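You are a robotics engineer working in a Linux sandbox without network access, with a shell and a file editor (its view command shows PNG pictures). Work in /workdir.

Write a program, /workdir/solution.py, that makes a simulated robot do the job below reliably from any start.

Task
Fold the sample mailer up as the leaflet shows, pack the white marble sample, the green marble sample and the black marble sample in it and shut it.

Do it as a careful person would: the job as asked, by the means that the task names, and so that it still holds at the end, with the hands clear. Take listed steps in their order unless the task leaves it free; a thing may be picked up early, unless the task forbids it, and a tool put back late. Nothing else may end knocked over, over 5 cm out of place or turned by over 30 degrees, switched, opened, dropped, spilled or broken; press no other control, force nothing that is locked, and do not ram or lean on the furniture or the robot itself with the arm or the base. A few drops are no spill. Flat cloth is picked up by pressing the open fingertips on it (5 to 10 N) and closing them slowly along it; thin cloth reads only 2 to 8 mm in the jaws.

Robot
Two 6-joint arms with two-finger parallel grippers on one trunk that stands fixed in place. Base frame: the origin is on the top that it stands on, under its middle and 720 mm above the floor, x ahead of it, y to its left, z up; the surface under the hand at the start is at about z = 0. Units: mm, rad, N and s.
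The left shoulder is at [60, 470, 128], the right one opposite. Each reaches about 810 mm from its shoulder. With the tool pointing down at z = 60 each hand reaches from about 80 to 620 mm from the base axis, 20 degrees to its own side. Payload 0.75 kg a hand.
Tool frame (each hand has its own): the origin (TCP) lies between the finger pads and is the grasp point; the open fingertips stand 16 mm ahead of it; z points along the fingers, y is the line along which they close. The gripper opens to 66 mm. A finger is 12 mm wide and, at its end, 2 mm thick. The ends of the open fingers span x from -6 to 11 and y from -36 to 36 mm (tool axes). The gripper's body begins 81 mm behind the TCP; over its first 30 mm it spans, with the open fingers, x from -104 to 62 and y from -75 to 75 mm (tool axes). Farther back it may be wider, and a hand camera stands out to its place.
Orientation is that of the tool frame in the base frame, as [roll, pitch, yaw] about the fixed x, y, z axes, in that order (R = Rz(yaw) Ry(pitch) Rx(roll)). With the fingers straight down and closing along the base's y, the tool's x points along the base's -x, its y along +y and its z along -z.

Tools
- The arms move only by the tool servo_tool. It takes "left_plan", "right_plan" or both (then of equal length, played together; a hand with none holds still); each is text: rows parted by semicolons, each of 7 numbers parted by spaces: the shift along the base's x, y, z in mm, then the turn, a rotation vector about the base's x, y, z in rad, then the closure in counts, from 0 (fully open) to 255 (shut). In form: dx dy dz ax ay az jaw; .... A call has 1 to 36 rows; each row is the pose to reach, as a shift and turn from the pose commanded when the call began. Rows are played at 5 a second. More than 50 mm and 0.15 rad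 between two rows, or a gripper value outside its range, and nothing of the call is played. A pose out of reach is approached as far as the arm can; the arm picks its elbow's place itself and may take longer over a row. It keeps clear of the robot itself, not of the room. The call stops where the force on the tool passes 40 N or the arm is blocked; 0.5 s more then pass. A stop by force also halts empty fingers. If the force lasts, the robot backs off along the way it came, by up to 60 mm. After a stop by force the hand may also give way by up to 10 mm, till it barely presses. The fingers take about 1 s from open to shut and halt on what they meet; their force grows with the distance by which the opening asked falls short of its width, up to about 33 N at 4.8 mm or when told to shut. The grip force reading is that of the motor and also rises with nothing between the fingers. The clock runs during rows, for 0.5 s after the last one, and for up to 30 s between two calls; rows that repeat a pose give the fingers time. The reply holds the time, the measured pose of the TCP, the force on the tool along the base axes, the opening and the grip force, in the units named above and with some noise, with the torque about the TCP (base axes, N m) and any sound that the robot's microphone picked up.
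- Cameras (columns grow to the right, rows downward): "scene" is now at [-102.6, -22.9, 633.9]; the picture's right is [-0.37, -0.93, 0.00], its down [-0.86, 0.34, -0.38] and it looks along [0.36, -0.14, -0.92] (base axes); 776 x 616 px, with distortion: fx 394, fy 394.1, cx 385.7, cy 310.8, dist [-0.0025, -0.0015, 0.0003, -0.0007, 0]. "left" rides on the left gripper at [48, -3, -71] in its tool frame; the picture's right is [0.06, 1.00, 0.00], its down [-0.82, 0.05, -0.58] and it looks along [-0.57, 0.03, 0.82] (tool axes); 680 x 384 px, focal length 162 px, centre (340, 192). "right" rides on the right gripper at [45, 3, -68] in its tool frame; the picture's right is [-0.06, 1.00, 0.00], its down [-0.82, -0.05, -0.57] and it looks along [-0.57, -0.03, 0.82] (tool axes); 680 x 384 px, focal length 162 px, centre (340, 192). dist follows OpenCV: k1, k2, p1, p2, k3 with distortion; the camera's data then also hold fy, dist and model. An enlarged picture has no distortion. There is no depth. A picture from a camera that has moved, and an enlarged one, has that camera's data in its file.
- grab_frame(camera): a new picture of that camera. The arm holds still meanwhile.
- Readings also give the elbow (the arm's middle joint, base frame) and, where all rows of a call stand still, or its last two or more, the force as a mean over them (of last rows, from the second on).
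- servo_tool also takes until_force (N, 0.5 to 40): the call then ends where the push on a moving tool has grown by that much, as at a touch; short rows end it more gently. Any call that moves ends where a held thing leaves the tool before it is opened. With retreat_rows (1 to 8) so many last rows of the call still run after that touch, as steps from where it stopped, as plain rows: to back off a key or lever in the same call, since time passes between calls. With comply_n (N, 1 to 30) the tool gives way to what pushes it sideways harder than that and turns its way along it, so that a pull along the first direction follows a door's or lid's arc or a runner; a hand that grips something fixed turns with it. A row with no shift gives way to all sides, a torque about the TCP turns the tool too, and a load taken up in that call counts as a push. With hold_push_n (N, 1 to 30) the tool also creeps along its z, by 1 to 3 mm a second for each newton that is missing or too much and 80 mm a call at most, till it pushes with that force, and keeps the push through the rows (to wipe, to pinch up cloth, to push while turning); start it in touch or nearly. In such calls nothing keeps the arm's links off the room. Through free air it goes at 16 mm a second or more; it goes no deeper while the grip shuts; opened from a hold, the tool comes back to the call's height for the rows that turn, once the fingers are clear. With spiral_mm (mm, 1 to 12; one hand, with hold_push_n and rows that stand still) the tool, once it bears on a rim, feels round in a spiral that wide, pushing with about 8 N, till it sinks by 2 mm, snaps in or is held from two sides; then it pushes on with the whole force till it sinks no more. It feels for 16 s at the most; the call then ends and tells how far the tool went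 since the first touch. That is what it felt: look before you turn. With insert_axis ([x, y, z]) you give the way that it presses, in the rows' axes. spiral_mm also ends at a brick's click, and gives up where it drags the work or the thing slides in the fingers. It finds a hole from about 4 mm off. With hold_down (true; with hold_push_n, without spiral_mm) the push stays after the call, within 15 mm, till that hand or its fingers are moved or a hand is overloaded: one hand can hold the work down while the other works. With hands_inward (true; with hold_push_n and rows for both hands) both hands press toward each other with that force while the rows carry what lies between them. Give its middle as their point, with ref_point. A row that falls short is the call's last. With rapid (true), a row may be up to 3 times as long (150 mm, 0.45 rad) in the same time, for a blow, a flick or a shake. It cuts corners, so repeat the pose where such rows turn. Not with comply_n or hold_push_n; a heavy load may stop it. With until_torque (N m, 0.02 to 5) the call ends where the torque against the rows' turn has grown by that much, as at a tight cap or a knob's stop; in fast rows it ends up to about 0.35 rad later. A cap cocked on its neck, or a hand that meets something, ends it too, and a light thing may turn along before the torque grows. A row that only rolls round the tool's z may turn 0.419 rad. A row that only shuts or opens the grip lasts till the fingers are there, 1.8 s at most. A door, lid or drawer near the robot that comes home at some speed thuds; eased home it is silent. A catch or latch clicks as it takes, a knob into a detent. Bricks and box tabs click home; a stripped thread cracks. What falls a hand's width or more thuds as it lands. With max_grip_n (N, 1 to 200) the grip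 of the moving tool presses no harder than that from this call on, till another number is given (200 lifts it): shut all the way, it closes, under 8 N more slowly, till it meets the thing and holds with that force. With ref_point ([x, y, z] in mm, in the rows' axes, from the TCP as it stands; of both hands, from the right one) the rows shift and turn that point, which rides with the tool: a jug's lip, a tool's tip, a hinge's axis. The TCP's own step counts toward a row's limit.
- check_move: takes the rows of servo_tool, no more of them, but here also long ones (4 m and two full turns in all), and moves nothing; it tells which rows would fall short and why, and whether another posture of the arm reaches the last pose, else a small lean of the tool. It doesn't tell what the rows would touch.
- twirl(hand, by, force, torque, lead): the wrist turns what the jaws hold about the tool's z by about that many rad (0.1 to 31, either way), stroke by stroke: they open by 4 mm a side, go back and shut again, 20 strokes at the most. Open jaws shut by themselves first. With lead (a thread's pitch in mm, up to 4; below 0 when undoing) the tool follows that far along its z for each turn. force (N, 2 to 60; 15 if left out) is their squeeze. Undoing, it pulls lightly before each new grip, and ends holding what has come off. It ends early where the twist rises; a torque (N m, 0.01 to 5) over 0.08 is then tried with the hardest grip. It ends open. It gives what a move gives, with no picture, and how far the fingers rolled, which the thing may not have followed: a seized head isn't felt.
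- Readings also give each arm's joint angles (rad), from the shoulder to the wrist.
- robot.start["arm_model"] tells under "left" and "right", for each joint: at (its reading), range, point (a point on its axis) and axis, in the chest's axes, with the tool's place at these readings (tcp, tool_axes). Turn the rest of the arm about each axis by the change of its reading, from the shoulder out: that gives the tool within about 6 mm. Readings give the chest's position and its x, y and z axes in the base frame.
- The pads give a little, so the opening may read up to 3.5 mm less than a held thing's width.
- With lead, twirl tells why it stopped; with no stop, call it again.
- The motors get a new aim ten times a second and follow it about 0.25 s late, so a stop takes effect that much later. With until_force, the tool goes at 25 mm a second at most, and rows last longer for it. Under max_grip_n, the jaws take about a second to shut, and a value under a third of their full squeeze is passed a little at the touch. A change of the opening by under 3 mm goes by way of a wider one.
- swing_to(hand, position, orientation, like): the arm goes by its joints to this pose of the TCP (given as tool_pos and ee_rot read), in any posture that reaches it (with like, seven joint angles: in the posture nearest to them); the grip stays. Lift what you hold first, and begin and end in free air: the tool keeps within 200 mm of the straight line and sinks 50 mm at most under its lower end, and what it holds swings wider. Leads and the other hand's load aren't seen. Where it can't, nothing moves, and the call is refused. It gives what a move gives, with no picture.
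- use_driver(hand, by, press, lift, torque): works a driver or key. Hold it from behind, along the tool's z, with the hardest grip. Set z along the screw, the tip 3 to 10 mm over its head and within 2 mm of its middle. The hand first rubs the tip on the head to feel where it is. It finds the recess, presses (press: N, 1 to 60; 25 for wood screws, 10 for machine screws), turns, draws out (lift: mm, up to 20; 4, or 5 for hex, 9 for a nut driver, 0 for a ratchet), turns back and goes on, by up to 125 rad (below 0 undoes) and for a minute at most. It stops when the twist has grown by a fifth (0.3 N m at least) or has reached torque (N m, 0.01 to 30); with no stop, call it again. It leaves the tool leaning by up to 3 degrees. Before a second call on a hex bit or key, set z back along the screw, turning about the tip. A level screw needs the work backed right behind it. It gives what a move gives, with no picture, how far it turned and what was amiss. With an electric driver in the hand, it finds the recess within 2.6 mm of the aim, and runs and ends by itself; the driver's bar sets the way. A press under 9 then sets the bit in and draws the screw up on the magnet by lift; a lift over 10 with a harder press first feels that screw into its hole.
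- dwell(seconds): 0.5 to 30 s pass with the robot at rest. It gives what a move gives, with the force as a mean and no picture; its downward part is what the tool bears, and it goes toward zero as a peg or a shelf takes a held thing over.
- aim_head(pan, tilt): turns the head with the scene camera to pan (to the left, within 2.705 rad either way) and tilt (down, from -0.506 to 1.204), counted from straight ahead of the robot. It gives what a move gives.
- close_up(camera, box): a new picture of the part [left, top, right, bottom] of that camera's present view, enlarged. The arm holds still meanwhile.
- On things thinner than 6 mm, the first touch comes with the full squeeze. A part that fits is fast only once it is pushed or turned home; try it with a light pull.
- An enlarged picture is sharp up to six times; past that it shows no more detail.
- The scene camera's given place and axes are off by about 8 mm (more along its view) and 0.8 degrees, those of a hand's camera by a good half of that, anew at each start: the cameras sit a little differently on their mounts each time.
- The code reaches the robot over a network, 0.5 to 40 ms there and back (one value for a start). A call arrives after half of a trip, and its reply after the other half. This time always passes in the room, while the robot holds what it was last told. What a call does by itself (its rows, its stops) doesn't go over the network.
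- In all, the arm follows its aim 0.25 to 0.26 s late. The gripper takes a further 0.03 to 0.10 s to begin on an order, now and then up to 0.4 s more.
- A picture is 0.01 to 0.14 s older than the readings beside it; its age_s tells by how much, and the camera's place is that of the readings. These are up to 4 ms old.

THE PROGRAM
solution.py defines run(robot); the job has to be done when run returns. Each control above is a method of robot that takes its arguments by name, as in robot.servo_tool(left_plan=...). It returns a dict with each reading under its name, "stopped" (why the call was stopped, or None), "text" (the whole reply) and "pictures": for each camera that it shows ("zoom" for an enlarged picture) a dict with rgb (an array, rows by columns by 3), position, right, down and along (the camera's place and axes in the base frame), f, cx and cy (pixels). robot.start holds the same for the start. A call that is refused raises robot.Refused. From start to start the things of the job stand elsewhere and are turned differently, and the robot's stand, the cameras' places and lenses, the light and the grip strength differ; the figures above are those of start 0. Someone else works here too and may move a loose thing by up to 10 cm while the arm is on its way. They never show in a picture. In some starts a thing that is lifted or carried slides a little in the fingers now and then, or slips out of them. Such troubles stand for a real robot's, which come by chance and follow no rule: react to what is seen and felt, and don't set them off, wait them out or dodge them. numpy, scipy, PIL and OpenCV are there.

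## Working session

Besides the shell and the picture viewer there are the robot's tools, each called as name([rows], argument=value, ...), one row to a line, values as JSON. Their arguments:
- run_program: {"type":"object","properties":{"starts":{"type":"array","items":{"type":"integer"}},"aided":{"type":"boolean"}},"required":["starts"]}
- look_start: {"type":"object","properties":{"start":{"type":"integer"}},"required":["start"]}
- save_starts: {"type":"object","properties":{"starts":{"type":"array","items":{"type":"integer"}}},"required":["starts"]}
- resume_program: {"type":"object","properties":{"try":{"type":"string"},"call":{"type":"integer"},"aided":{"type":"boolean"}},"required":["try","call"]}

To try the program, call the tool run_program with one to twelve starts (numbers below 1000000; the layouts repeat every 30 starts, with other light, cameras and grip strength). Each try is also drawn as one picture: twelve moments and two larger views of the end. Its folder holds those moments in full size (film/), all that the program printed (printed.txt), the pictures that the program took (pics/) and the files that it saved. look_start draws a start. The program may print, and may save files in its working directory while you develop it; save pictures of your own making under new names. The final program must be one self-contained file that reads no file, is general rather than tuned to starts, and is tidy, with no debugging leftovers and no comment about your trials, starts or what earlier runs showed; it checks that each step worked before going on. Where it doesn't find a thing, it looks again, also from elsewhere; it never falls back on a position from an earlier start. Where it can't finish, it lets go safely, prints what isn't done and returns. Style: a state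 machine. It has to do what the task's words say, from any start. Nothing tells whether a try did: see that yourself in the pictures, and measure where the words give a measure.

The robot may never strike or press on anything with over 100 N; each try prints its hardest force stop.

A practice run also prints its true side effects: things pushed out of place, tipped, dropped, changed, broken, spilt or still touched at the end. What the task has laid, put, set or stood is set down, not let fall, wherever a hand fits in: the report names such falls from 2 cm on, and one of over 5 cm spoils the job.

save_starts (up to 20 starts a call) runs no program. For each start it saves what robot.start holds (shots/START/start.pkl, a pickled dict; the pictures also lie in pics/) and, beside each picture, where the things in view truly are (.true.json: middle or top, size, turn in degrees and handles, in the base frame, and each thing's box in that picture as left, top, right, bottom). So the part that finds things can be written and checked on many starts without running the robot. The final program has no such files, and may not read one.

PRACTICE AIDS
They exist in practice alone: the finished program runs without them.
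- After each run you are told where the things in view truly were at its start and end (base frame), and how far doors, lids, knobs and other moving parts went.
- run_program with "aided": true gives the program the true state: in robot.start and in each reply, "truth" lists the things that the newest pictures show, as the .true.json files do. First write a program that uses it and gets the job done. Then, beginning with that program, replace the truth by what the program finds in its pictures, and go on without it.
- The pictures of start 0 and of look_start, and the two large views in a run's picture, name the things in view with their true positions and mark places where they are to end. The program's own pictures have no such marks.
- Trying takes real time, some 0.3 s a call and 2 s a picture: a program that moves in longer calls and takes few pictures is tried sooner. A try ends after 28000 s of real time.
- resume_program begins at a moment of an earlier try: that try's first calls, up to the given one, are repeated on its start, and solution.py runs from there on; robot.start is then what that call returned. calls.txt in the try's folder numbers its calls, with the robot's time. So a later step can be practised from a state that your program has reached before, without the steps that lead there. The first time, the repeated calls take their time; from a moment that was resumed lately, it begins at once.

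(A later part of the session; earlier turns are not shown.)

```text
truly, at the start (base frame, mm): sample mailer middle [76.0, -232.0, 2.0], turned -107.0 degrees; marble sample middle [140.0, 18.0, 8.0], turned -151.0 degrees; sample mailer inside top [79.0, -234.0, 3.0], turned -107.0 degrees; marble sample middle [283.0, 76.0, 8.0], turned 126.0 degrees; marble sample middle [452.0, 37.0, 8.0], turned 167.0 degrees; tumbler barrel middle [415.0, 425.0, 50.0], turned -90.0 degrees; thumb nut middle [395.0, 315.0, 8.0], turned 90.0 degrees; barrel lid middle [295.0, 315.0, 13.0], turned -90.0 degrees; bearing block middle [240.0, 585.0, 14.0], turned -93.0 degrees; tumbler frame middle [365.0, 663.0, 48.0], turned -90.0 degrees; bearing block middle [240.0, 645.0, 14.0], turned -80.0 degrees; leaflet middle [628.0, 640.0, 133.0], turned -90.0 degrees; bearing block middle [240.0, 705.0, 14.0], turned -98.0 degrees; sample mailer right lid wing middle [210.0, -376.0, 2.0], turned to 0.0 degrees (shut 90.0, open 0.0); sample mailer tuck flap middle [314.0, -306.0, 2.0], turned to -0.0 degrees (shut 90.0, open 0.0); leaflet middle [520.0, -270.0, 133.0], turned -86.0 degrees
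truly, at the end (base frame, mm): sample mailer middle [215.0, 7.0, 2.0], turned -85.0 degrees; sample mailer inside top [219.0, 7.0, 3.0], turned -85.0 degrees; barrel lid middle [295.0, 315.0, 13.0], turned -90.0 degrees; tumbler barrel middle [415.0, 425.0, 50.0], turned -90.0 degrees; bearing block middle [240.0, 585.0, 14.0], turned -93.0 degrees; thumb nut middle [395.0, 315.0, 8.0], turned 90.0 degrees; bearing block middle [240.0, 645.0, 14.0], turned -80.0 degrees; leaflet middle [520.0, -270.0, 133.0], turned -86.0 degrees; sample mailer left wall top middle [208.0, 92.0, 60.0], turned to 80.6 degrees (shut 90.0, open 0.0); sample mailer left outer wall middle [208.0, 95.0, 31.0], turned to 89.6 degrees (shut 90.0, open 0.0); sample mailer left inner wall middle [208.0, 88.0, 32.0], turned to 98.6 degrees (shut 90.0, open 0.0); bearing block middle [240.0, 705.0, 14.0], turned -98.0 degrees; sample mailer left front ear middle [175.0, 89.0, 31.0], turned to 89.5 degrees (shut 90.0, open 0.0); sample mailer left lid wing middle [209.0, 80.0, 36.0], turned to 99.2 degrees (shut 90.0, open 0.0); tumbler frame middle [365.0, 663.0, 48.0], turned -90.0 degrees; sample mailer right wall top middle [222.0, -78.0, 60.0], turned to 82.3 degrees (shut 90.0, open 0.0)
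truly, parts that move: sample mailer right lid wing turns from 90 (shut) to 0 (open) degrees: 0 at the start, -3.1 to 167 on the way, 98.7 at the end; sample mailer tuck flap turns from 90 (shut) to 0 (open) degrees: -0 at the start, -4.5 to 116.5 on the way, 88.4 at the end; sample mailer lid turns from 90 (shut) to 0 (open) degrees: -0 at the start, -17.5 to 91.1 on the way, 91.1 at the end; sample mailer right back ear turns from 90 (shut) to 0 (open) degrees: 0 at the start, -14.5 to 129 on the way, 89.5 at the end; sample mailer back wall turns from 90 (shut) to 0 (open) degrees: -0 at the start, -0 to 143.1 on the way, 91.3 at the end; sample mailer left inner wall turns from 90 (shut) to 0 (open) degrees: 0 at the start, 0 to 109.4 on the way, 98.6 at the end; sample mailer left wall top turns from 90 (shut) to 0 (open) degrees: 0 at the start, -0.3 to 92.1 on the way, 80.6 at the end; sample mailer left back ear turns from 90 (shut) to 0 (open) degrees: 0 at the start, -14.5 to 130.8 on the way, 89.5 at the end
The mailer is folded, packed and shut.

start 193: the program ran to its end; ended at 1226 s after 753 calls; force stops 0; side effects: none; picture: runs/077_start193/film.png
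truly, at the start (base frame, mm): sample mailer middle [89.0, -215.0, 2.0], turned -81.0 degrees; marble sample middle [199.0, 66.0, 8.0], turned -53.0 degrees; sample mailer inside top [93.0, -215.0, 3.0], turned -81.0 degrees; marble sample middle [349.0, -64.0, 8.0], turned 36.0 degrees; marble sample middle [313.0, 55.0, 8.0], turned -179.0 degrees; tumbler barrel middle [415.0, 425.0, 50.0], turned -90.0 degrees; thumb nut middle [395.0, 315.0, 8.0], turned 90.0 degrees; barrel lid middle [295.0, 315.0, 13.0], turned -90.0 degrees; tumbler frame middle [365.0, 663.0, 48.0], turned -90.0 degrees; leaflet middle [628.0, 640.0, 133.0], turned -90.0 degrees; sample mailer right lid wing middle [273.0, -287.0, 2.0], turned to 0.0 degrees (shut 90.0, open 0.0); sample mailer right back ear middle [189.0, -311.0, 2.0], turned to 0.0 degrees (shut 90.0, open 0.0); sample mailer right inner wall middle [117.0, -395.0, 2.0], turned to 0.0 degrees (shut 90.0, open 0.0); sample mailer right wall top middle [112.0, -363.0, 2.0], turned to 0.0 degrees (shut 90.0, open 0.0); sample mailer right outer wall middle [107.0, -331.0, 2.0], turned to -0.0 degrees (shut 90.0, open 0.0); sample mailer lid middle [257.0, -190.0, 2.0], turned to -0.0 degrees (shut 90.0, open 0.0)
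truly, at the end (base frame, mm): sample mailer middle [205.0, -4.0, 2.0], turned -90.0 degrees; sample mailer inside top [209.0, -4.0, 3.0], turned -90.0 degrees; barrel lid middle [295.0, 315.0, 13.0], turned -90.0 degrees; tumbler barrel middle [415.0, 425.0, 50.0], turned -90.0 degrees; bearing block middle [240.0, 585.0, 14.0], turned -93.0 degrees; thumb nut middle [395.0, 315.0, 8.0], turned 90.0 degrees; bearing block middle [240.0, 645.0, 14.0], turned -80.0 degrees; sample mailer left wall top middle [205.0, 81.0, 60.0], turned to 79.9 degrees (shut 90.0, open 0.0); sample mailer left outer wall middle [205.0, 85.0, 31.0], turned to 89.6 degrees (shut 90.0, open 0.0); bearing block middle [240.0, 705.0, 14.0], turned -98.0 degrees; sample mailer left inner wall middle [205.0, 78.0, 32.0], turned to 99.3 degrees (shut 90.0, open 0.0); sample mailer left front ear middle [173.0, 82.0, 30.0], turned to 89.5 degrees (shut 90.0, open 0.0); tumbler frame middle [365.0, 663.0, 48.0], turned -90.0 degrees; sample mailer left lid wing middle [208.0, 70.0, 36.0], turned to 98.9 degrees (shut 90.0, open 0.0); sample mailer right wall top middle [204.0, -89.0, 60.0], turned to 81.8 degrees (shut 90.0, open 0.0); leaflet middle [581.0, -208.0, 133.0], turned -84.0 degrees
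truly, parts that move: sample mailer right lid wing turns from 90 (shut) to 0 (open) degrees: 0 at the start, -2 to 168.5 on the way, 96.4 at the end; sample mailer right back ear turns from 90 (shut) to 0 (open) degrees: 0 at the start, -21.5 to 129.6 on the way, 89.5 at the end; sample mailer right inner wall turns from 90 (shut) to 0 (open) degrees: 0 at the start, 0 to 110.4 on the way, 97.5 at the end; sample mailer right wall top turns from 90 (shut) to 0 (open) degrees: 0 at the start, -0.2 to 98.1 on the way, 81.8 at the end; sample mailer right outer wall turns from 90 (shut) to 0 (open) degrees: -0 at the start, -0.2 to 90.3 on the way, 89.6 at the end; sample mailer lid turns from 90 (shut) to 0 (open) degrees: -0 at the start, -0.2 to 93.6 on the way, 93.6 at the end; sample mailer back wall turns from 90 (shut) to 0 (open) degrees: -0 at the start, -0 to 145.8 on the way, 88.8 at the end; sample mailer tuck flap turns from 90 (shut) to 0 (open) degrees: -0 at the start, -8.2 to 116.4 on the way, 85.7 at the end
The mailer is folded, packed and shut.

start 195: the program ran to its end; ended at 1183 s after 680 calls; force stops 0; side effects: none; picture: runs/077_start195/film.png
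truly, at the start (base frame, mm): sample mailer middle [49.0, -168.0, 2.0], turned -99.0 degrees; marble sample middle [406.0, 25.0, 8.0], turned 5.0 degrees; sample mailer inside top [53.0, -168.0, 3.0], turned -99.0 degrees; marble sample middle [388.0, -48.0, 8.0], turned -180.0 degrees; marble sample middle [261.0, 101.0, 8.0], turned -48.0 degrees; sample mailer left lid wing middle [233.0, -97.0, 2.0], turned to 0.0 degrees (shut 90.0, open 0.0); sample mailer left back ear middle [149.0, -72.0, 2.0], turned to 0.0 degrees (shut 90.0, open 0.0); leaflet middle [594.0, -217.0, 133.0], turned -86.0 degrees; barrel lid middle [295.0, 315.0, 13.0], turned -90.0 degrees; sample mailer right lid wing middle [202.0, -291.0, 2.0], turned to 0.0 degrees (shut 90.0, open 0.0); thumb nut middle [395.0, 315.0, 8.0], turned 90.0 degrees; sample mailer tuck flap middle [296.0, -207.0, 2.0], turned to -0.0 degrees (shut 90.0, open 0.0); sample mailer left inner wall middle [77.0, 12.0, 2.0], turned to 0.0 degrees (shut 90.0, open 0.0); sample mailer lid middle [216.0, -194.0, 2.0], turned to -0.0 degrees (shut 90.0, open 0.0); sample mailer left wall top middle [72.0, -20.0, 2.0], turned to 0.0 degrees (shut 90.0, open 0.0); sample mailer left outer wall middle [67.0, -52.0, 2.0], turned to -0.0 degrees (shut 90.0, open 0.0)
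truly, at the end (base frame, mm): sample mailer middle [214.0, -5.0, 2.0], turned -86.0 degrees; sample mailer inside top [218.0, -4.0, 3.0], turned -86.0 degrees; barrel lid middle [295.0, 315.0, 13.0], turned -90.0 degrees; tumbler barrel middle [415.0, 425.0, 50.0], turned -90.0 degrees; thumb nut middle [395.0, 315.0, 8.0], turned 90.0 degrees; bearing block middle [240.0, 585.0, 14.0], turned -93.0 degrees; bearing block middle [240.0, 645.0, 14.0], turned -80.0 degrees; sample mailer left wall top middle [208.0, 80.0, 60.0], turned to 81.2 degrees (shut 90.0, open 0.0); sample mailer left outer wall middle [208.0, 84.0, 31.0], turned to 89.6 degrees (shut 90.0, open 0.0); sample mailer left inner wall middle [208.0, 77.0, 32.0], turned to 98.0 degrees (shut 90.0, open 0.0); bearing block middle [240.0, 705.0, 14.0], turned -98.0 degrees; sample mailer left front ear middle [176.0, 78.0, 30.0], turned to 89.5 degrees (shut 90.0, open 0.0); sample mailer left lid wing middle [213.0, 69.0, 36.0], turned to 100.3 degrees (shut 90.0, open 0.0); tumbler frame middle [365.0, 663.0, 48.0], turned -90.0 degrees; sample mailer right wall top middle [219.0, -90.0, 60.0], turned to 81.1 degrees (shut 90.0, open 0.0); sample mailer right outer wall middle [220.0, -93.0, 31.0], turned to 89.6 degrees (shut 90.0, open 0.0)
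truly, parts that move: sample mailer left lid wing turns from 90 (shut) to 0 (open) degrees: 0 at the start, -3.1 to 169.5 on the way, 100.3 at the end; sample mailer left back ear turns from 90 (shut) to 0 (open) degrees: 0 at the start, -19.7 to 129.5 on the way, 89.5 at the end; sample mailer right lid wing turns from 90 (shut) to 0 (open) degrees: 0 at the start, -3.1 to 168.7 on the way, 97.9 at the end; sample mailer tuck flap turns from 90 (shut) to 0 (open) degrees: -0 at the start, -6.6 to 110.9 on the way, 84.1 at the end; sample mailer left inner wall turns from 90 (shut) to 0 (open) degrees: 0 at the start, 0 to 109.3 on the way, 98 at the end; sample mailer lid turns from 90 (shut) to 0 (open) degrees: -0 at the start, -0.3 to 95.1 on the way, 95 at the end; sample mailer left wall top turns from 90 (shut) to 0 (open) degrees: 0 at the start, -0.2 to 93 on the way, 81.2 at the end; sample mailer left outer wall turns from 90 (shut) to 0 (open) degrees: -0 at the start, -0 to 89.9 on the way, 89.6 at the end
The mailer is folded, packed and shut.

start 196: the program ran to its end; ended at 1346 s after 824 calls; force stops 0; side effects: none; picture: runs/077_start196/film.png
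truly, at the start (base frame, mm): sample mailer middle [192.0, -247.0, 2.0], turned -122.0 degrees; marble sample middle [230.0, 10.0, 8.0], turned 22.0 degrees; sample mailer inside top [196.0, -249.0, 3.0], turned -122.0 degrees; marble sample middle [364.0, -67.0, 8.0], turned -74.0 degrees; marble sample middle [333.0, 32.0, 8.0], turned 60.0 degrees; tumbler barrel middle [415.0, 425.0, 50.0], turned -90.0 degrees; thumb nut middle [395.0, 315.0, 8.0], turned 90.0 degrees; barrel lid middle [295.0, 315.0, 13.0], turned -90.0 degrees; tumbler frame middle [365.0, 663.0, 48.0], turned -90.0 degrees; leaflet middle [628.0, 640.0, 133.0], turned -90.0 degrees; sample mailer right lid wing middle [284.0, -421.0, 2.0], turned to 0.0 degrees (shut 90.0, open 0.0); sample mailer lid middle [335.0, -337.0, 2.0], turned to -0.0 degrees (shut 90.0, open 0.0); sample mailer tuck flap middle [403.0, -380.0, 2.0], turned to -0.0 degrees (shut 90.0, open 0.0); sample mailer back wall middle [265.0, -293.0, 2.0], turned to -0.0 degrees (shut 90.0, open 0.0); sample mailer right back ear middle [205.0, -385.0, 2.0], turned to 0.0 degrees (shut 90.0, open 0.0); sample mailer left lid wing middle [389.0, -255.0, 2.0], turned to 0.0 degrees (shut 90.0, open 0.0)
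truly, at the end (base frame, mm): sample mailer middle [204.0, -7.0, 2.0], turned -89.0 degrees; sample mailer inside top [208.0, -7.0, 3.0], turned -89.0 degrees; barrel lid middle [295.0, 315.0, 13.0], turned -90.0 degrees; tumbler barrel middle [415.0, 425.0, 50.0], turned -90.0 degrees; thumb nut middle [395.0, 315.0, 8.0], turned 90.0 degrees; bearing block middle [240.0, 585.0, 14.0], turned -93.0 degrees; bearing block middle [240.0, 645.0, 14.0], turned -80.0 degrees; sample mailer left wall top middle [203.0, 79.0, 60.0], turned to 81.1 degrees (shut 90.0, open 0.0); sample mailer left outer wall middle [203.0, 82.0, 31.0], turned to 89.6 degrees (shut 90.0, open 0.0); bearing block middle [240.0, 705.0, 14.0], turned -98.0 degrees; sample mailer left inner wall middle [203.0, 75.0, 32.0], turned to 98.1 degrees (shut 90.0, open 0.0); sample mailer left front ear middle [171.0, 78.0, 30.0], turned to 89.5 degrees (shut 90.0, open 0.0); tumbler frame middle [365.0, 663.0, 48.0], turned -90.0 degrees; sample mailer left lid wing middle [205.0, 67.0, 36.0], turned to 100.0 degrees (shut 90.0, open 0.0); sample mailer right wall top middle [205.0, -92.0, 60.0], turned to 81.6 degrees (shut 90.0, open 0.0); sample mailer right outer wall middle [205.0, -95.0, 31.0], turned to 89.6 degrees (shut 90.0, open 0.0)
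truly, parts that move: sample mailer right lid wing turns from 90 (shut) to 0 (open) degrees: 0 at the start, -3.5 to 166.5 on the way, 99 at the end; sample mailer lid turns from 90 (shut) to 0 (open) degrees: -0 at the start, -0.6 to 93.1 on the way, 93.1 at the end; sample mailer tuck flap turns from 90 (shut) to 0 (open) degrees: -0 at the start, -5.7 to 116.3 on the way, 86.2 at the end; sample mailer back wall turns from 90 (shut) to 0 (open) degrees: -0 at the start, -0 to 146.7 on the way, 89.3 at the end; sample mailer right back ear turns from 90 (shut) to 0 (open) degrees: 0 at the start, -23.8 to 128.4 on the way, 89.5 at the end; sample mailer left lid wing turns from 90 (shut) to 0 (open) degrees: 0 at the start, -3.8 to 170.7 on the way, 100 at the end; sample mailer left back ear turns from 90 (shut) to 0 (open) degrees: 0 at the start, -23.8 to 129 on the way, 89.5 at the end; sample mailer right outer wall turns from 90 (shut) to 0 (open) degrees: -0 at the start, -2.4 to 90.3 on the way, 89.6 at the end
The mailer is folded, packed and shut.

start 197: the program ran to its end; ended at 924 s after 548 calls; force stops 0; side effects: none; picture: runs/077_start197/film.png
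truly, at the start (base frame, mm): sample mailer middle [61.0, -285.0, 2.0], turned -73.0 degrees; marble sample middle [266.0, -11.0, 8.0], turned -158.0 degrees; sample mailer inside top [65.0, -284.0, 3.0], turned -73.0 degrees; marble sample middle [419.0, 94.0, 8.0], turned -171.0 degrees; marble sample middle [157.0, 151.0, 8.0], turned 11.0 degrees; tumbler barrel middle [415.0, 425.0, 50.0], turned -90.0 degrees; sample mailer right lid wing middle [253.0, -328.0, 2.0], turned to 0.0 degrees (shut 90.0, open 0.0); leaflet middle [521.0, -255.0, 133.0], turned -69.0 degrees; thumb nut middle [395.0, 315.0, 8.0], turned 90.0 degrees; barrel lid middle [295.0, 315.0, 13.0], turned -90.0 degrees; sample mailer right back ear middle [174.0, -365.0, 2.0], turned to 0.0 degrees (shut 90.0, open 0.0); bearing block middle [240.0, 585.0, 14.0], turned -93.0 degrees; sample mailer tuck flap middle [300.0, -210.0, 2.0], turned to -0.0 degrees (shut 90.0, open 0.0); sample mailer lid middle [223.0, -234.0, 2.0], turned to -0.0 degrees (shut 90.0, open 0.0); tumbler frame middle [365.0, 663.0, 48.0], turned -90.0 degrees; bearing block middle [240.0, 645.0, 14.0], turned -80.0 degrees
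truly, at the end (base frame, mm): sample mailer middle [200.0, -34.0, 2.0], turned -90.0 degrees; marble sample middle [105.0, 267.0, 8.0], turned -84.0 degrees; sample mailer inside top [204.0, -34.0, 3.0], turned -90.0 degrees; marble sample middle [45.0, 267.0, 8.0], turned -84.0 degrees; marble sample middle [-15.0, 272.0, 8.0], turned 97.0 degrees; barrel lid middle [295.0, 315.0, 13.0], turned -90.0 degrees; tumbler barrel middle [415.0, 425.0, 50.0], turned -90.0 degrees; bearing block middle [240.0, 585.0, 14.0], turned -93.0 degrees; thumb nut middle [395.0, 315.0, 8.0], turned 90.0 degrees; bearing block middle [240.0, 645.0, 14.0], turned -80.0 degrees; sample mailer right lid wing middle [283.0, -132.0, 112.0], turned to 0.4 degrees (shut 90.0, open 0.0); sample mailer right inner wall middle [201.0, -215.0, 2.0], turned to 0.2 degrees (shut 90.0, open 0.0); leaflet middle [522.0, -254.0, 133.0], turned -69.0 degrees; sample mailer left inner wall middle [199.0, 148.0, 2.0], turned to 0.2 degrees (shut 90.0, open 0.0); sample mailer right wall top middle [201.0, -184.0, 2.0], turned to -0.2 degrees (shut 90.0, open 0.0); sample mailer left lid wing middle [282.0, 65.0, 112.0], turned to 0.2 degrees (shut 90.0, open 0.0)
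truly, parts that move: sample mailer right lid wing turns from 90 (shut) to 0 (open) degrees: 0 at the start, 0 to 0.6 on the way, 0.4 at the end; sample mailer right back ear turns from 90 (shut) to 0 (open) degrees: 0 at the start, -18.5 to 127.6 on the way, 73.6 at the end; sample mailer tuck flap turns from 90 (shut) to 0 (open) degrees: -0 at the start, -6.7 to 31.3 on the way, 2.4 at the end; sample mailer lid turns from 90 (shut) to 0 (open) degrees: -0 at the start, -0.3 to 7.9 on the way, -0.3 at the end; sample mailer back wall turns from 90 (shut) to 0 (open) degrees: -0 at the start, -0.1 to 144.6 on the way, 77 at the end; sample mailer right inner wall turns from 90 (shut) to 0 (open) degrees: 0 at the start, 0 to 0.3 on the way, 0.2 at the end; sample mailer right outer wall turns from 90 (shut) to 0 (open) degrees: -0 at the start, -0.1 to 0.6 on the way, 0 at the end; sample mailer right wall top turns from 90 (shut) to 0 (open) degrees: 0 at the start, -0.3 to 1.9 on the way, -0.2 at the end
Not done: folding the ears in; rolling and locking the side walls; packing the samples; pushing the samples together; bending the tuck flap; shutting the lid (a hand was stopped: the left hand fell short).

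start 200: the program ran to its end; ended at 1045 s after 683 calls; force stops 1, the hardest at 40 N; side effects: none; picture: runs/077_start200/film.png
truly, at the start (base frame, mm): sample mailer middle [69.0, -249.0, 2.0], turned -60.0 degrees; marble sample middle [228.0, 51.0, 8.0], turned 114.0 degrees; sample mailer inside top [72.0, -247.0, 3.0], turned -60.0 degrees; marble sample middle [354.0, -76.0, 8.0], turned -54.0 degrees; marble sample middle [344.0, 34.0, 8.0], turned 149.0 degrees; tumbler barrel middle [415.0, 425.0, 50.0], turned -90.0 degrees; thumb nut middle [395.0, 315.0, 8.0], turned 90.0 degrees; barrel lid middle [295.0, 315.0, 13.0], turned -90.0 degrees; tumbler frame middle [365.0, 663.0, 48.0], turned -90.0 degrees; leaflet middle [628.0, 640.0, 133.0], turned -90.0 degrees; sample mailer right lid wing middle [266.0, -250.0, 2.0], turned to 0.0 degrees (shut 90.0, open 0.0); leaflet middle [561.0, -257.0, 133.0], turned -83.0 degrees; sample mailer right back ear middle [196.0, -303.0, 2.0], turned to 0.0 degrees (shut 90.0, open 0.0); sample mailer right inner wall middle [159.0, -407.0, 2.0], turned to 0.0 degrees (shut 90.0, open 0.0); sample mailer right wall top middle [143.0, -379.0, 2.0], turned to 0.0 degrees (shut 90.0, open 0.0); sample mailer right outer wall middle [127.0, -351.0, 2.0], turned to -0.0 degrees (shut 90.0, open 0.0)
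truly, at the end (base frame, mm): sample mailer middle [209.0, 3.0, 2.0], turned -88.0 degrees; marble sample middle [-2.0, 363.0, 8.0], turned 92.0 degrees; sample mailer inside top [213.0, 3.0, 3.0], turned -88.0 degrees; marble sample middle [120.0, 273.0, 8.0], turned -88.0 degrees; marble sample middle [58.0, 274.0, 8.0], turned -88.0 degrees; barrel lid middle [295.0, 315.0, 13.0], turned -90.0 degrees; tumbler barrel middle [415.0, 425.0, 50.0], turned -90.0 degrees; thumb nut middle [395.0, 315.0, 8.0], turned 90.0 degrees; bearing block middle [240.0, 585.0, 14.0], turned -93.0 degrees; sample mailer left lid wing middle [274.0, 103.0, 115.0], turned to 0.2 degrees (shut 90.0, open 0.0); bearing block middle [240.0, 645.0, 14.0], turned -80.0 degrees; sample mailer left wall top middle [207.0, 88.0, 60.0], turned to 80.0 degrees (shut 90.0, open 0.0); sample mailer right lid wing middle [280.0, -93.0, 115.0], turned to 0.2 degrees (shut 90.0, open 0.0); sample mailer left outer wall middle [207.0, 91.0, 31.0], turned to 89.6 degrees (shut 90.0, open 0.0); leaflet middle [561.0, -257.0, 133.0], turned -83.0 degrees; sample mailer left back ear middle [241.0, 89.0, 32.0], turned to 89.5 degrees (shut 90.0, open 0.0)
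truly, parts that move: sample mailer right lid wing turns from 90 (shut) to 0 (open) degrees: 0 at the start, 0 to 0.2 on the way, 0.2 at the end; sample mailer right back ear turns from 90 (shut) to 0 (open) degrees: 0 at the start, -16.2 to 129.9 on the way, 89.4 at the end; sample mailer right inner wall turns from 90 (shut) to 0 (open) degrees: 0 at the start, 0 to 109.7 on the way, 96.9 at the end; sample mailer right wall top turns from 90 (shut) to 0 (open) degrees: 0 at the start, -0.2 to 97.9 on the way, 82.3 at the end; sample mailer right outer wall turns from 90 (shut) to 0 (open) degrees: -0 at the start, -0.2 to 90 on the way, 89.5 at the end; sample mailer lid turns from 90 (shut) to 0 (open) degrees: -0 at the start, -0.1 to 7.5 on the way, 0.8 at the end; sample mailer tuck flap turns from 90 (shut) to 0 (open) degrees: -0 at the start, -7.8 to 30.9 on the way, 0.9 at the end; sample mailer right front ear turns from 90 (shut) to 0 (open) degrees: -0 at the start, -51.8 to 139.3 on the way, 89.5 at the end
Not done: packing the samples; pushing the samples together; bending the tuck flap; shutting the lid (the white sample is not to be seen).
```

```bash
cd /workdir && cp -r src src_077 && cp solution.py solution_077.py.bak && sed -n 143,255p src/g_job.py
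```

```text
    def look_closely(self, hand, colour, frame, within):
        """Where the hand's camera finds the sample that should lie at the frame."""
        chart = self.eyes.hand_chart(hand, frame.world(block(-85, 85, -85, 85)), 1.5)
        for fit, found, seen in find_samples(chart, 5, 0 if hand in self.calibrated else 6):
            seen = Frame(seen.x, seen.y, frame.yaw + wrap(seen.yaw - frame.yaw, 180))
            if fit > (.62 if found == colour else .8) and seen.near(frame, within, 20):
                return seen
        raise Failed('the %s sample is not where it was seen' % colour)

    def pick(self, hand, colour, frame, grip, others):
        """Take up a sample, looking at it twice on the way down."""
        body, arm = self.body, self.arms[hand]
        around = Pose(grip.at, grip.axes, opening_for(frame, others))
        body.travel(frame, 70, exact=False, **{hand: short_of(around, 58)})
        seen = self.look_closely(hand, colour, frame, 50)
        if hand not in self.calibrated and not seen.near(frame, 12):
            self.go_home(hand)
            if self.eyes.samples([colour])[colour].near(frame, 5):
                arm.adopt(frame.origin - seen.origin)
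            raise Failed('the cameras do not agree on the %s sample' % colour)
        body.move(seen, step=12, **{hand: above(grip, 26)})
        frame = self.look_closely(hand, colour, seen, 12)
        body.move(frame, **{hand: above(grip, 22)})
        body.settle(hand, within=2)
        body.move(frame, step=6, **{hand: above(grip, 2)})
        body.touch_down(hand)
        body.lift(4, hand)
        body.move(linger=5, **{hand: Pose(gap=SHUT)})
        if not 29 < arm.gap < 38:
            raise Failed('the fingers missed the %s sample' % colour)
        self.carried = hand, frame, grip

    def check_hold(self, hand):
        if self.arms[hand].gap < 25:
            self.carried = None
            raise Failed('the sample slipped out of the fingers')

    def set_down(self, hand, frame, grip, height, gap=50):
        """Carry the sample over the height to the frame, set it down by touch and open the fingers."""
        self.check_hold(hand)
        self.body.travel(frame, height, exact=False, **{hand: above(grip, height - grip.at[2])})
        self.check_hold(hand)
        self.body.move(frame, step=14, **{hand: above(grip, 12)})
        self.body.settle(hand)
        self.check_hold(hand)
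        self.body.touch_down(hand)
        self.body.move(linger=3, **{hand: [Pose(self.arms[hand].at), Pose(gap=gap)]})
        self.carried = None
        self.body.move(step=14, **{hand: Pose(self.arms[hand].goal.at + 24 * UP)})

    def parked(self, frame):
        return any(frame.near(spot, 35) and abs(wrap(frame.yaw - spot.yaw, 180)) < 25 for spot in self.spots)

    def strain(self, hand, frame, grip):
        pose = grip.after(HOME[hand], frame)
        return max(self.room.strain(self.arms[hand], each) for each in (pose, short_of(pose, 58)))

    def park(self, colour, samples):
        """Move a sample to a free parking spot or, if the left hand cannot do that, into the left hand's reach."""
        others = all_but(samples, colour)
        spot = max(self.spots, key=lambda each: min([45] + [norm(each.origin - other.origin) for other in others]))
        choices = []
        for hand in HANDS:
            for frame in (samples[colour], samples[colour].moved((0, 0, 180))):
                for pitch in (7, -7, 20, -20, 32, -32):
                    clear_of_mount = pitch > -10
                    to_spot = hand == 'left' and clear_of_mount and self.strain(hand, spot, sample_grip(pitch)) < 10
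                    choices += [(self.strain(hand, frame, sample_grip(pitch, bank)) + .3 * abs(pitch - 3)
                                 + .8 * abs(bank) + 14 * (not to_spot), hand, frame, pitch, bank, to_spot)
                                for bank in (0, 9, -9)]
        _, hand, frame, pitch, bank, to_spot = min(choices, key=lambda choice: choice[0])
        self.pick(hand, colour, frame, sample_grip(pitch, bank), others)
        grip, middle = sample_grip(pitch), self.room.middle(others)
        if to_spot:
            self.body.travel(Frame(190, 170, spot.yaw), 42, exact=False, **{hand: above(grip, 37)})
        else:
            spot = min((middle.moved((0, 0, frame.yaw + yaw)) for yaw in range(-60, 61, 20)),
                       key=lambda each: self.strain(hand, each, grip) + .1 * abs(each.yaw - frame.yaw))
        self.set_down(hand, spot, grip, 42)
        self.go_home(hand)

    # ------------------------------------------------------------ states

    def survey(self):
        for hand in HANDS:
            self.body.swing(hand, HOME[hand])
        chart = self.eyes.overview()
        self.mailer = fit_mailer(chart, search_mailer(chart, Mailer(Frame()), range(-180, 180, 6)), {})[0]
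        self.mailer.frame = self.eyes.level(self.mailer.frame) or self.mailer.frame
        self.look()
        self.find_room()
        self.spots = self.room.parking()
        return True

    def find_room(self):
        """Chart what else is on the table, and choose the places for the folding."""
        chart = self.eyes.overview()
        to_move = [frame.world(SAMPLE) for frame in self.eyes.samples(COLOURS).values() if not self.parked(frame)]
        self.room = Room(chart, self.mailer.solids() + to_move, self.arms)
        self.wall_place = self.room.place_for(ROOM_FOR_WALLS, Frame(200, 0, 38),
                                              (range(-16, 17, 8), range(-48, 9, 8), (-4, 0, 4)))
        self.side_place = self.room.place_for(ROOM_FOR_SIDES, Frame(215, 0, 0),
                                              (range(-20, 21, 5), range(-30, 21, 10), [0]))
        return True

    def clear_table(self):
        samples = self.eyes.samples(COLOURS)
        waiting = [colour for colour in COLOURS if not self.parked(samples[colour])]
        if waiting:
            self.park(max(waiting, key=lambda colour: (opening_for(samples[colour], all_but(samples, colour)),
                                                       samples[colour].y)), samples)
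        return not waiting
```

save_starts(starts=[197,200,182])

```text
shots/197: start.pkl, pics/000_scene.true.json, pics/000_right.true.json, pics/000_left.true.json
shots/200: start.pkl, pics/000_scene.true.json, pics/000_right.true.json, pics/000_left.true.json
shots/182: start.pkl, pics/000_scene.true.json, pics/000_right.true.json, pics/000_left.true.json
```

```bash
cd /workdir/dev && (timeout 400 python3 replay.py ../runs/077_start200 & timeout 400 python3 replay.py ../runs/077_start197 & wait) 2>&1 | tail -5; cd ..; sed -n '/STATE ears/,$p' runs/077_start197/log.txt | cut -c1-170 | head -40; echo; sed -n '/STATE side_walls/,$p' runs/077_start200/log.txt | cut -c1-200 | head -24; sed -n 387,422p src/g_job.py; cat src/e_room.py | sed -n 1,115p
```

```text
Not done: packing the samples; pushing the samples together; bending the tuck flap; shutting the lid (the white sample is not to be seen).
#375 t0 STATE ears cpu 26
#376 t0   look (200.8 -31.1 1.1) bare 0 b=76 lfe=-17 lbe=-5 rfe=-18 rbe=-4
#377 t0 !! bend_ear:1595<ears:1577 
#398 t0 DESYNC pics/442_zoom.png left
#398 t0 END cpu 27
#398 t0 []

#437 t0 STATE side_walls cpu 33
#438 t0   look (213.7 -2.0 0.6) bare 0 b=76 lo=-1 lt=-0 li=0 ro=-1 rt=5 ri=-2
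#439 t0 !! raise_side:1689<side_walls:1614 
#439 t0 STATE side_walls cpu 34
#456 t0   look (214.8 -1.9 1.0) bare 2 b=73 lo=-1 lt=1 li=2 ro=38 rt=10 ri=-6
#465 t0   look (211.0 -1.8 1.3) bare 0 b=88 ro=36
#465 t0 STATE side_walls cpu 35
#500 t0   look (210.0 -0.9 1.4) bare 5 b=84 lo=-3 lt=1 li=4 ro=89
#501 t0 !! raise_side:1689<side_walls:1614 
#501 t0 STATE side_walls cpu 36
#541 t0   look (209.6 -0.8 1.8) bare 0 b=84 ro=89 lo=90
#541 t0 STATE pack cpu 37
#542 t0   look (209.5 -0.7 1.8) bare 0 b=84
#543 t0   grey 0
#544 t0   samples green 0.95 (119.4 270.8 92.1) black 0.93 (56.5 271.2 92.2) white 0.92 (-4.5 270.6 91.1) black 0.73 (75.9 382.8 0.5) black 0.65 (37.9 383.1 -2.0)
#546 t0   samples white 0.93 (-2.4 270.5 92.1) black 0.75 (55.3 271.0 90.8) black 0.66 (-69.8 229.2 91.2) white 0.60 (-70.2 317.6 90.2)
#548 t0   samples white 0.94 (-1.6 337.0 92.5) black 0.75 (55.7 270.8 90.6) white 0.62 (-70.2 317.8 90.3) black 0.58 (-64.7 230.8 82.4)
#548 t0 FAILED look_closely:1326<pick:1340<pack:1753 the white sample is not where it was seen
#548 t0 STATE pack cpu 39
#554 t0   look (209.6 -0.6 1.8) bare 0 b=84
#555 t0   grey 0
#556 t0   samples green 0.95 (119.3 270.6 91.9) black 0.93 (56.5 271.3 92.2) white 0.80 (-2.7 361.8 91.0) black 0.73 (75.8 383.2 1.5) white 0.55 (478.9 -223.4 91.8)
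#559 t0   samples green 0.95 (118.2 272.4 91.5) black 0.94 (55.8 272.6 90.7) white 0.82 (-4.7 363.5 91.8)
#562 t0   samples black 0.95 (58.1 270.4 91.5) green 0.95 (121.1 270.0 91.8) white 0.77 (-1.6 360.8 91.5) black 0.68 (76.7 381.6 1.0)
    def ears(self):
        """Bend the ears of one side far in, while the other hand holds the base down."""
        angles = self.look('back', *EARS)
        flat = [name for name in EARS if angles[name] < 60]
        if not flat:
            return True
        if not self.mailer.frame.near(self.side_place, 25, 8):
            return self.slide_by_sides(self.side_place)
        hand = flat[0].split()[0]
        holder, axes = OTHER[hand], from_side(OTHER[hand], 16, 180)
        self.travel(85, **{holder: Pose(beside(holder, -13, 190, 85), axes, SHUT)})
        self.hold_down(holder, -13, SIDE[holder] * 25, axes, 14, 85)
        for name, end, first in ((hand + ' front ear', -1, -30), (hand + ' back ear', 1, -20)):
            if name in flat:
                self.bend_ear(hand, end, min(first, angles[name]))
                self.expect({name: 78})
                if end < 0:
                    self.move(**{hand: Pose(beside(hand, 0, 160, 190), from_side(hand, 48, 145))})
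                    self.look_by_hand(hand, {name: (-80, 96)})
        self.move(**{holder: [Pose(self.here(holder) + beside(holder, 0, v, z))
                              for v, z in ((0, 0), (0, 15), (25, 45), (55, 75), (190, 80))]})
        self.go_home()

    def bend_ear(self, hand, end, angle):
        """Come in past the tip of an ear that stands at the angle, and sweep it round its crease."""
        start, last = ear_pose(hand, end, angle), 141 - end
        start.at[0] = end * (WALL_U + 19 - 56 * sin(angle))
        self.travel(70, **{hand: Pose(start.at + beside(hand, 0, 35, 0), start.axes, SHUT)})
        self.move(step=12, **{hand: start})
        if norm(self.arms[hand].at - self.arms[hand].goal.at) > 9:
            raise Failed('the %s hand ran into an ear' % hand)
        self.move(step=10, **{hand: [ear_pose(hand, end, a, 1) for a in np.linspace(angle, last, 14)]})
        self.body.wait(5)
        self.move(step=12, **{hand: [ear_pose(hand, end, a) for a in sweep(last, 60, 5)]
                              + [Pose(ear_pose(hand, end, 60).at + beside(hand, 0, 45, 30))]})



# ---------------------------------------------------------------- room on the table

POLE, MOUNT = 30., 190.
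HAND_CORNERS = np.array([(x, y, -97) for x in (-30, 30) for y in (-75, -35, 0, 35, 75)]
                        + [(x, y, -100) for x in (-104, -70, 62) for y in (-25, 25)] + [(0, 0, -WRIST_BEHIND)], float)
GRIPS = np.array([(u, side * v, 0) for side in (1, -1) for u, v in (
    (0, 182), (0, 117), (-30, 55), (30, 55), (40, 0), (85, 60), (-85, 60), (150, 50), (195, 50), (178, 100),
    (250, 40), (85, 112), (-85, 112))], float)


def lattice(low_u, high_u, low_v, high_v):
    return [(u, v, 0) for u in np.linspace(low_u, high_u, 2 + (high_u - low_u) // 25)
            for v in np.linspace(low_v, high_v, 2 + (high_v - low_v) // 25)]


BLANK_RIM = slab(rim(OUTLINE, 20, 5)[0], 0)[::2]
ROOM_FOR_WALLS = np.vstack([BLANK_RIM, lattice(280, 420, 0, 60)])
ROOM_FOR_SIDES = np.array(lattice(-60, 60, -215, 215) + lattice(-60, 0, 215, 350) + lattice(60, 160, -200, 130))


class Room:
    """How far each place on the table is from the things that have no part in the job."""

    def __init__(self, chart, solids, arms):
        self.low, self.scale = chart.low, chart.scale
        own = cv2.dilate(chart.cover(solids), np.ones((9, 9))) > 0
        for arm in arms.values():
            own |= np.linalg.norm(chart.places[..., :2] - arm.points[0][:2], axis=2) < MOUNT
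        x, y = chart.places[..., 0], chart.places[..., 1]
        own |= (x < -25) | (y < -480) | (x < 70) & (y < 170)
        taken = ((chart.greyness() > 0) | (chart.card() > 0) | ~chart.seen) & ~own
        taken = cv2.morphologyEx(taken.astype(np.uint8), cv2.MORPH_OPEN, np.ones((3, 3)))
        taken = cv2.morphologyEx(taken, cv2.MORPH_CLOSE, np.ones((5, 5)))
        outside, inside = (cv2.distanceTransform(mask, cv2.DIST_L2, 5) for mask in (1 - taken, taken))
        self.distance = (outside - inside) * chart.scale

    def clearance(self, points):
        cells = np.round((points[..., :2] - self.low) / self.scale).astype(int)
        cells = np.clip(cells, 0, np.array(self.distance.shape[::-1]) - 1)
        return self.distance[cells[..., 1], cells[..., 0]]

    def crowding(self, points, margin=12):
        """By how much the points come nearer to other things than the margin."""
        return max(0., margin - float(self.clearance(points).min()))

    def place_for(self, points, wish, shifts):
        """The place near the wished one at which the points are clear of other things."""
        steps = [vec(x, y, yaw) for x in shifts[0] for y in shifts[1] for yaw in shifts[2]]
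        return wish.moved(min(steps, key=lambda step: 8 * self.crowding(wish.moved(step).world(points))
                              + norm(step * (1, 1, 3))))

    def parking(self):
        """Three free places for the samples, side by side and left of where the mailer is folded."""
        spots = [Frame(x, 266, 90) for x in (-8, 52, 112)]
        return [self.place_for(SAMPLE * (1, 1.6, 0), spot, ([0], range(-16, 25, 8), [0])) for spot in spots]

    def middle(self, others):
        """A free place between the arms, away from the other places given."""
        spots = [Frame(x, y) for x in range(200, 301, 25) for y in range(-10, 91, 25)]
        return max(spots, key=lambda spot: min(110, self.clearance(spot.origin),
                                               *(norm(spot.origin - other.origin) for other in others))
                   - .1 * norm(spot.origin - (230, 40, 0)))

    def strain(self, arm, pose):
        """0 for a pose that the arm takes with ease; more near its joints' ends, the robot's pole or other things."""
        joints = arm.posture(pose)
        at, axes, _ = arm.forward(joints + arm.joint_error)
        miss = norm(at + arm.shift + TIP_AHEAD * axes[:, 2] - pose.at)
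        spare = min((joints - arm.range[:, 0]).min(), (arm.range[:, 1] - joints).min())
        stretch = norm((pose.at - WRIST_BEHIND * pose.axes[:, 2] - arm.points[0])[:2])
        corners = pose.at + HAND_CORNERS @ pose.axes.T
        from_pole = np.linalg.norm(corners[:, :2], axis=1).min() - POLE
        return (10 * max(0, miss - 2) + 150 * max(0, .3 - spare) + max(0, stretch - 550) + max(0, 35 - from_pole)
                + .25 * self.crowding(corners, 0))

    def way_for_blank(self, arms, start, goal):
        """The next place to slide the blank to: the goal, or one from which it gets there past other things."""
        def cost(stops):
            legs = list(zip(stops, stops[1:]))
            if not all(grips_for(arms, *leg) for leg in legs):
                return np.inf
            swept = np.array([frame.world(BLANK_RIM) for leg in legs for frame in between(*leg, 8)[1:]])
            turned_alone = sum(abs(a.step_to(b)[2]) for a, b in legs if len(grips_for(arms, a, b)) < 2)
            length = sum(60 + norm(a.step_to(b) * (1, 1, 2)) for a, b in legs)
            return 10 * self.crowding(swept) + 5 * turned_alone + length

        ways = [[start, goal]] + [[start, Frame(x, y, start.yaw + share * start.step_to(goal)[2]), goal]
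                                  for x in range(60, 261, 40) for y in range(-170, 1, 40) for share in (0, .35, .7)
                                  if not start.near(Frame(x, y), 35) or share]
        return min(ways, key=cost)[1]


def between(start, goal, steps):
    return [start.moved(share * start.step_to(goal)) for share in np.linspace(0, 1, steps + 1)]


def grips_for(arms, start, goal):
    """Where on the flat blank each hand should press to slide it: two hands if they can, else the right one."""
    ways = np.array([frame.world(GRIPS) for frame in between(start, goal, 4)])[..., :2]
    usable = {}
    for hand, arm in arms.items():
        shoulder = arm.points[0][:2]
        reach = np.linalg.norm(ways - shoulder, axis=-1)
        nearest = np.clip((shoulder - ways) @ shoulder / reach ** 2, 0, 1)[..., None] * (ways - shoulder) + shoulder
        usable[hand] = np.flatnonzero(((reach > 230) & (reach < 570) & (np.linalg.norm(nearest, axis=-1) > 105)
                                       & (np.linalg.norm(ways, axis=-1) > 135) & (ways[..., 0] > -30)).all(0))
    lefts, rights = (ways[..., 1][:, usable[hand]] for hand in HANDS)
    apart = (lefts[:, :, None] - rights[:, None, :]).min(0)
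    if (apart > 190).any():
        left, right = np.unravel_index(np.where(apart > 190, np.abs(apart - 260), np.inf).argmin(), apart.shape)
        return {'left': GRIPS[usable['left'][left]], 'right': GRIPS[usable['right'][right]]}
    central = [grip for grip in GRIPS[usable['right']] if norm(grip - (40, 0, 0)) < 130]
    return {'right': min(central, key=lambda grip: norm(grip - (40, 0, 0)))} if central else {}
```

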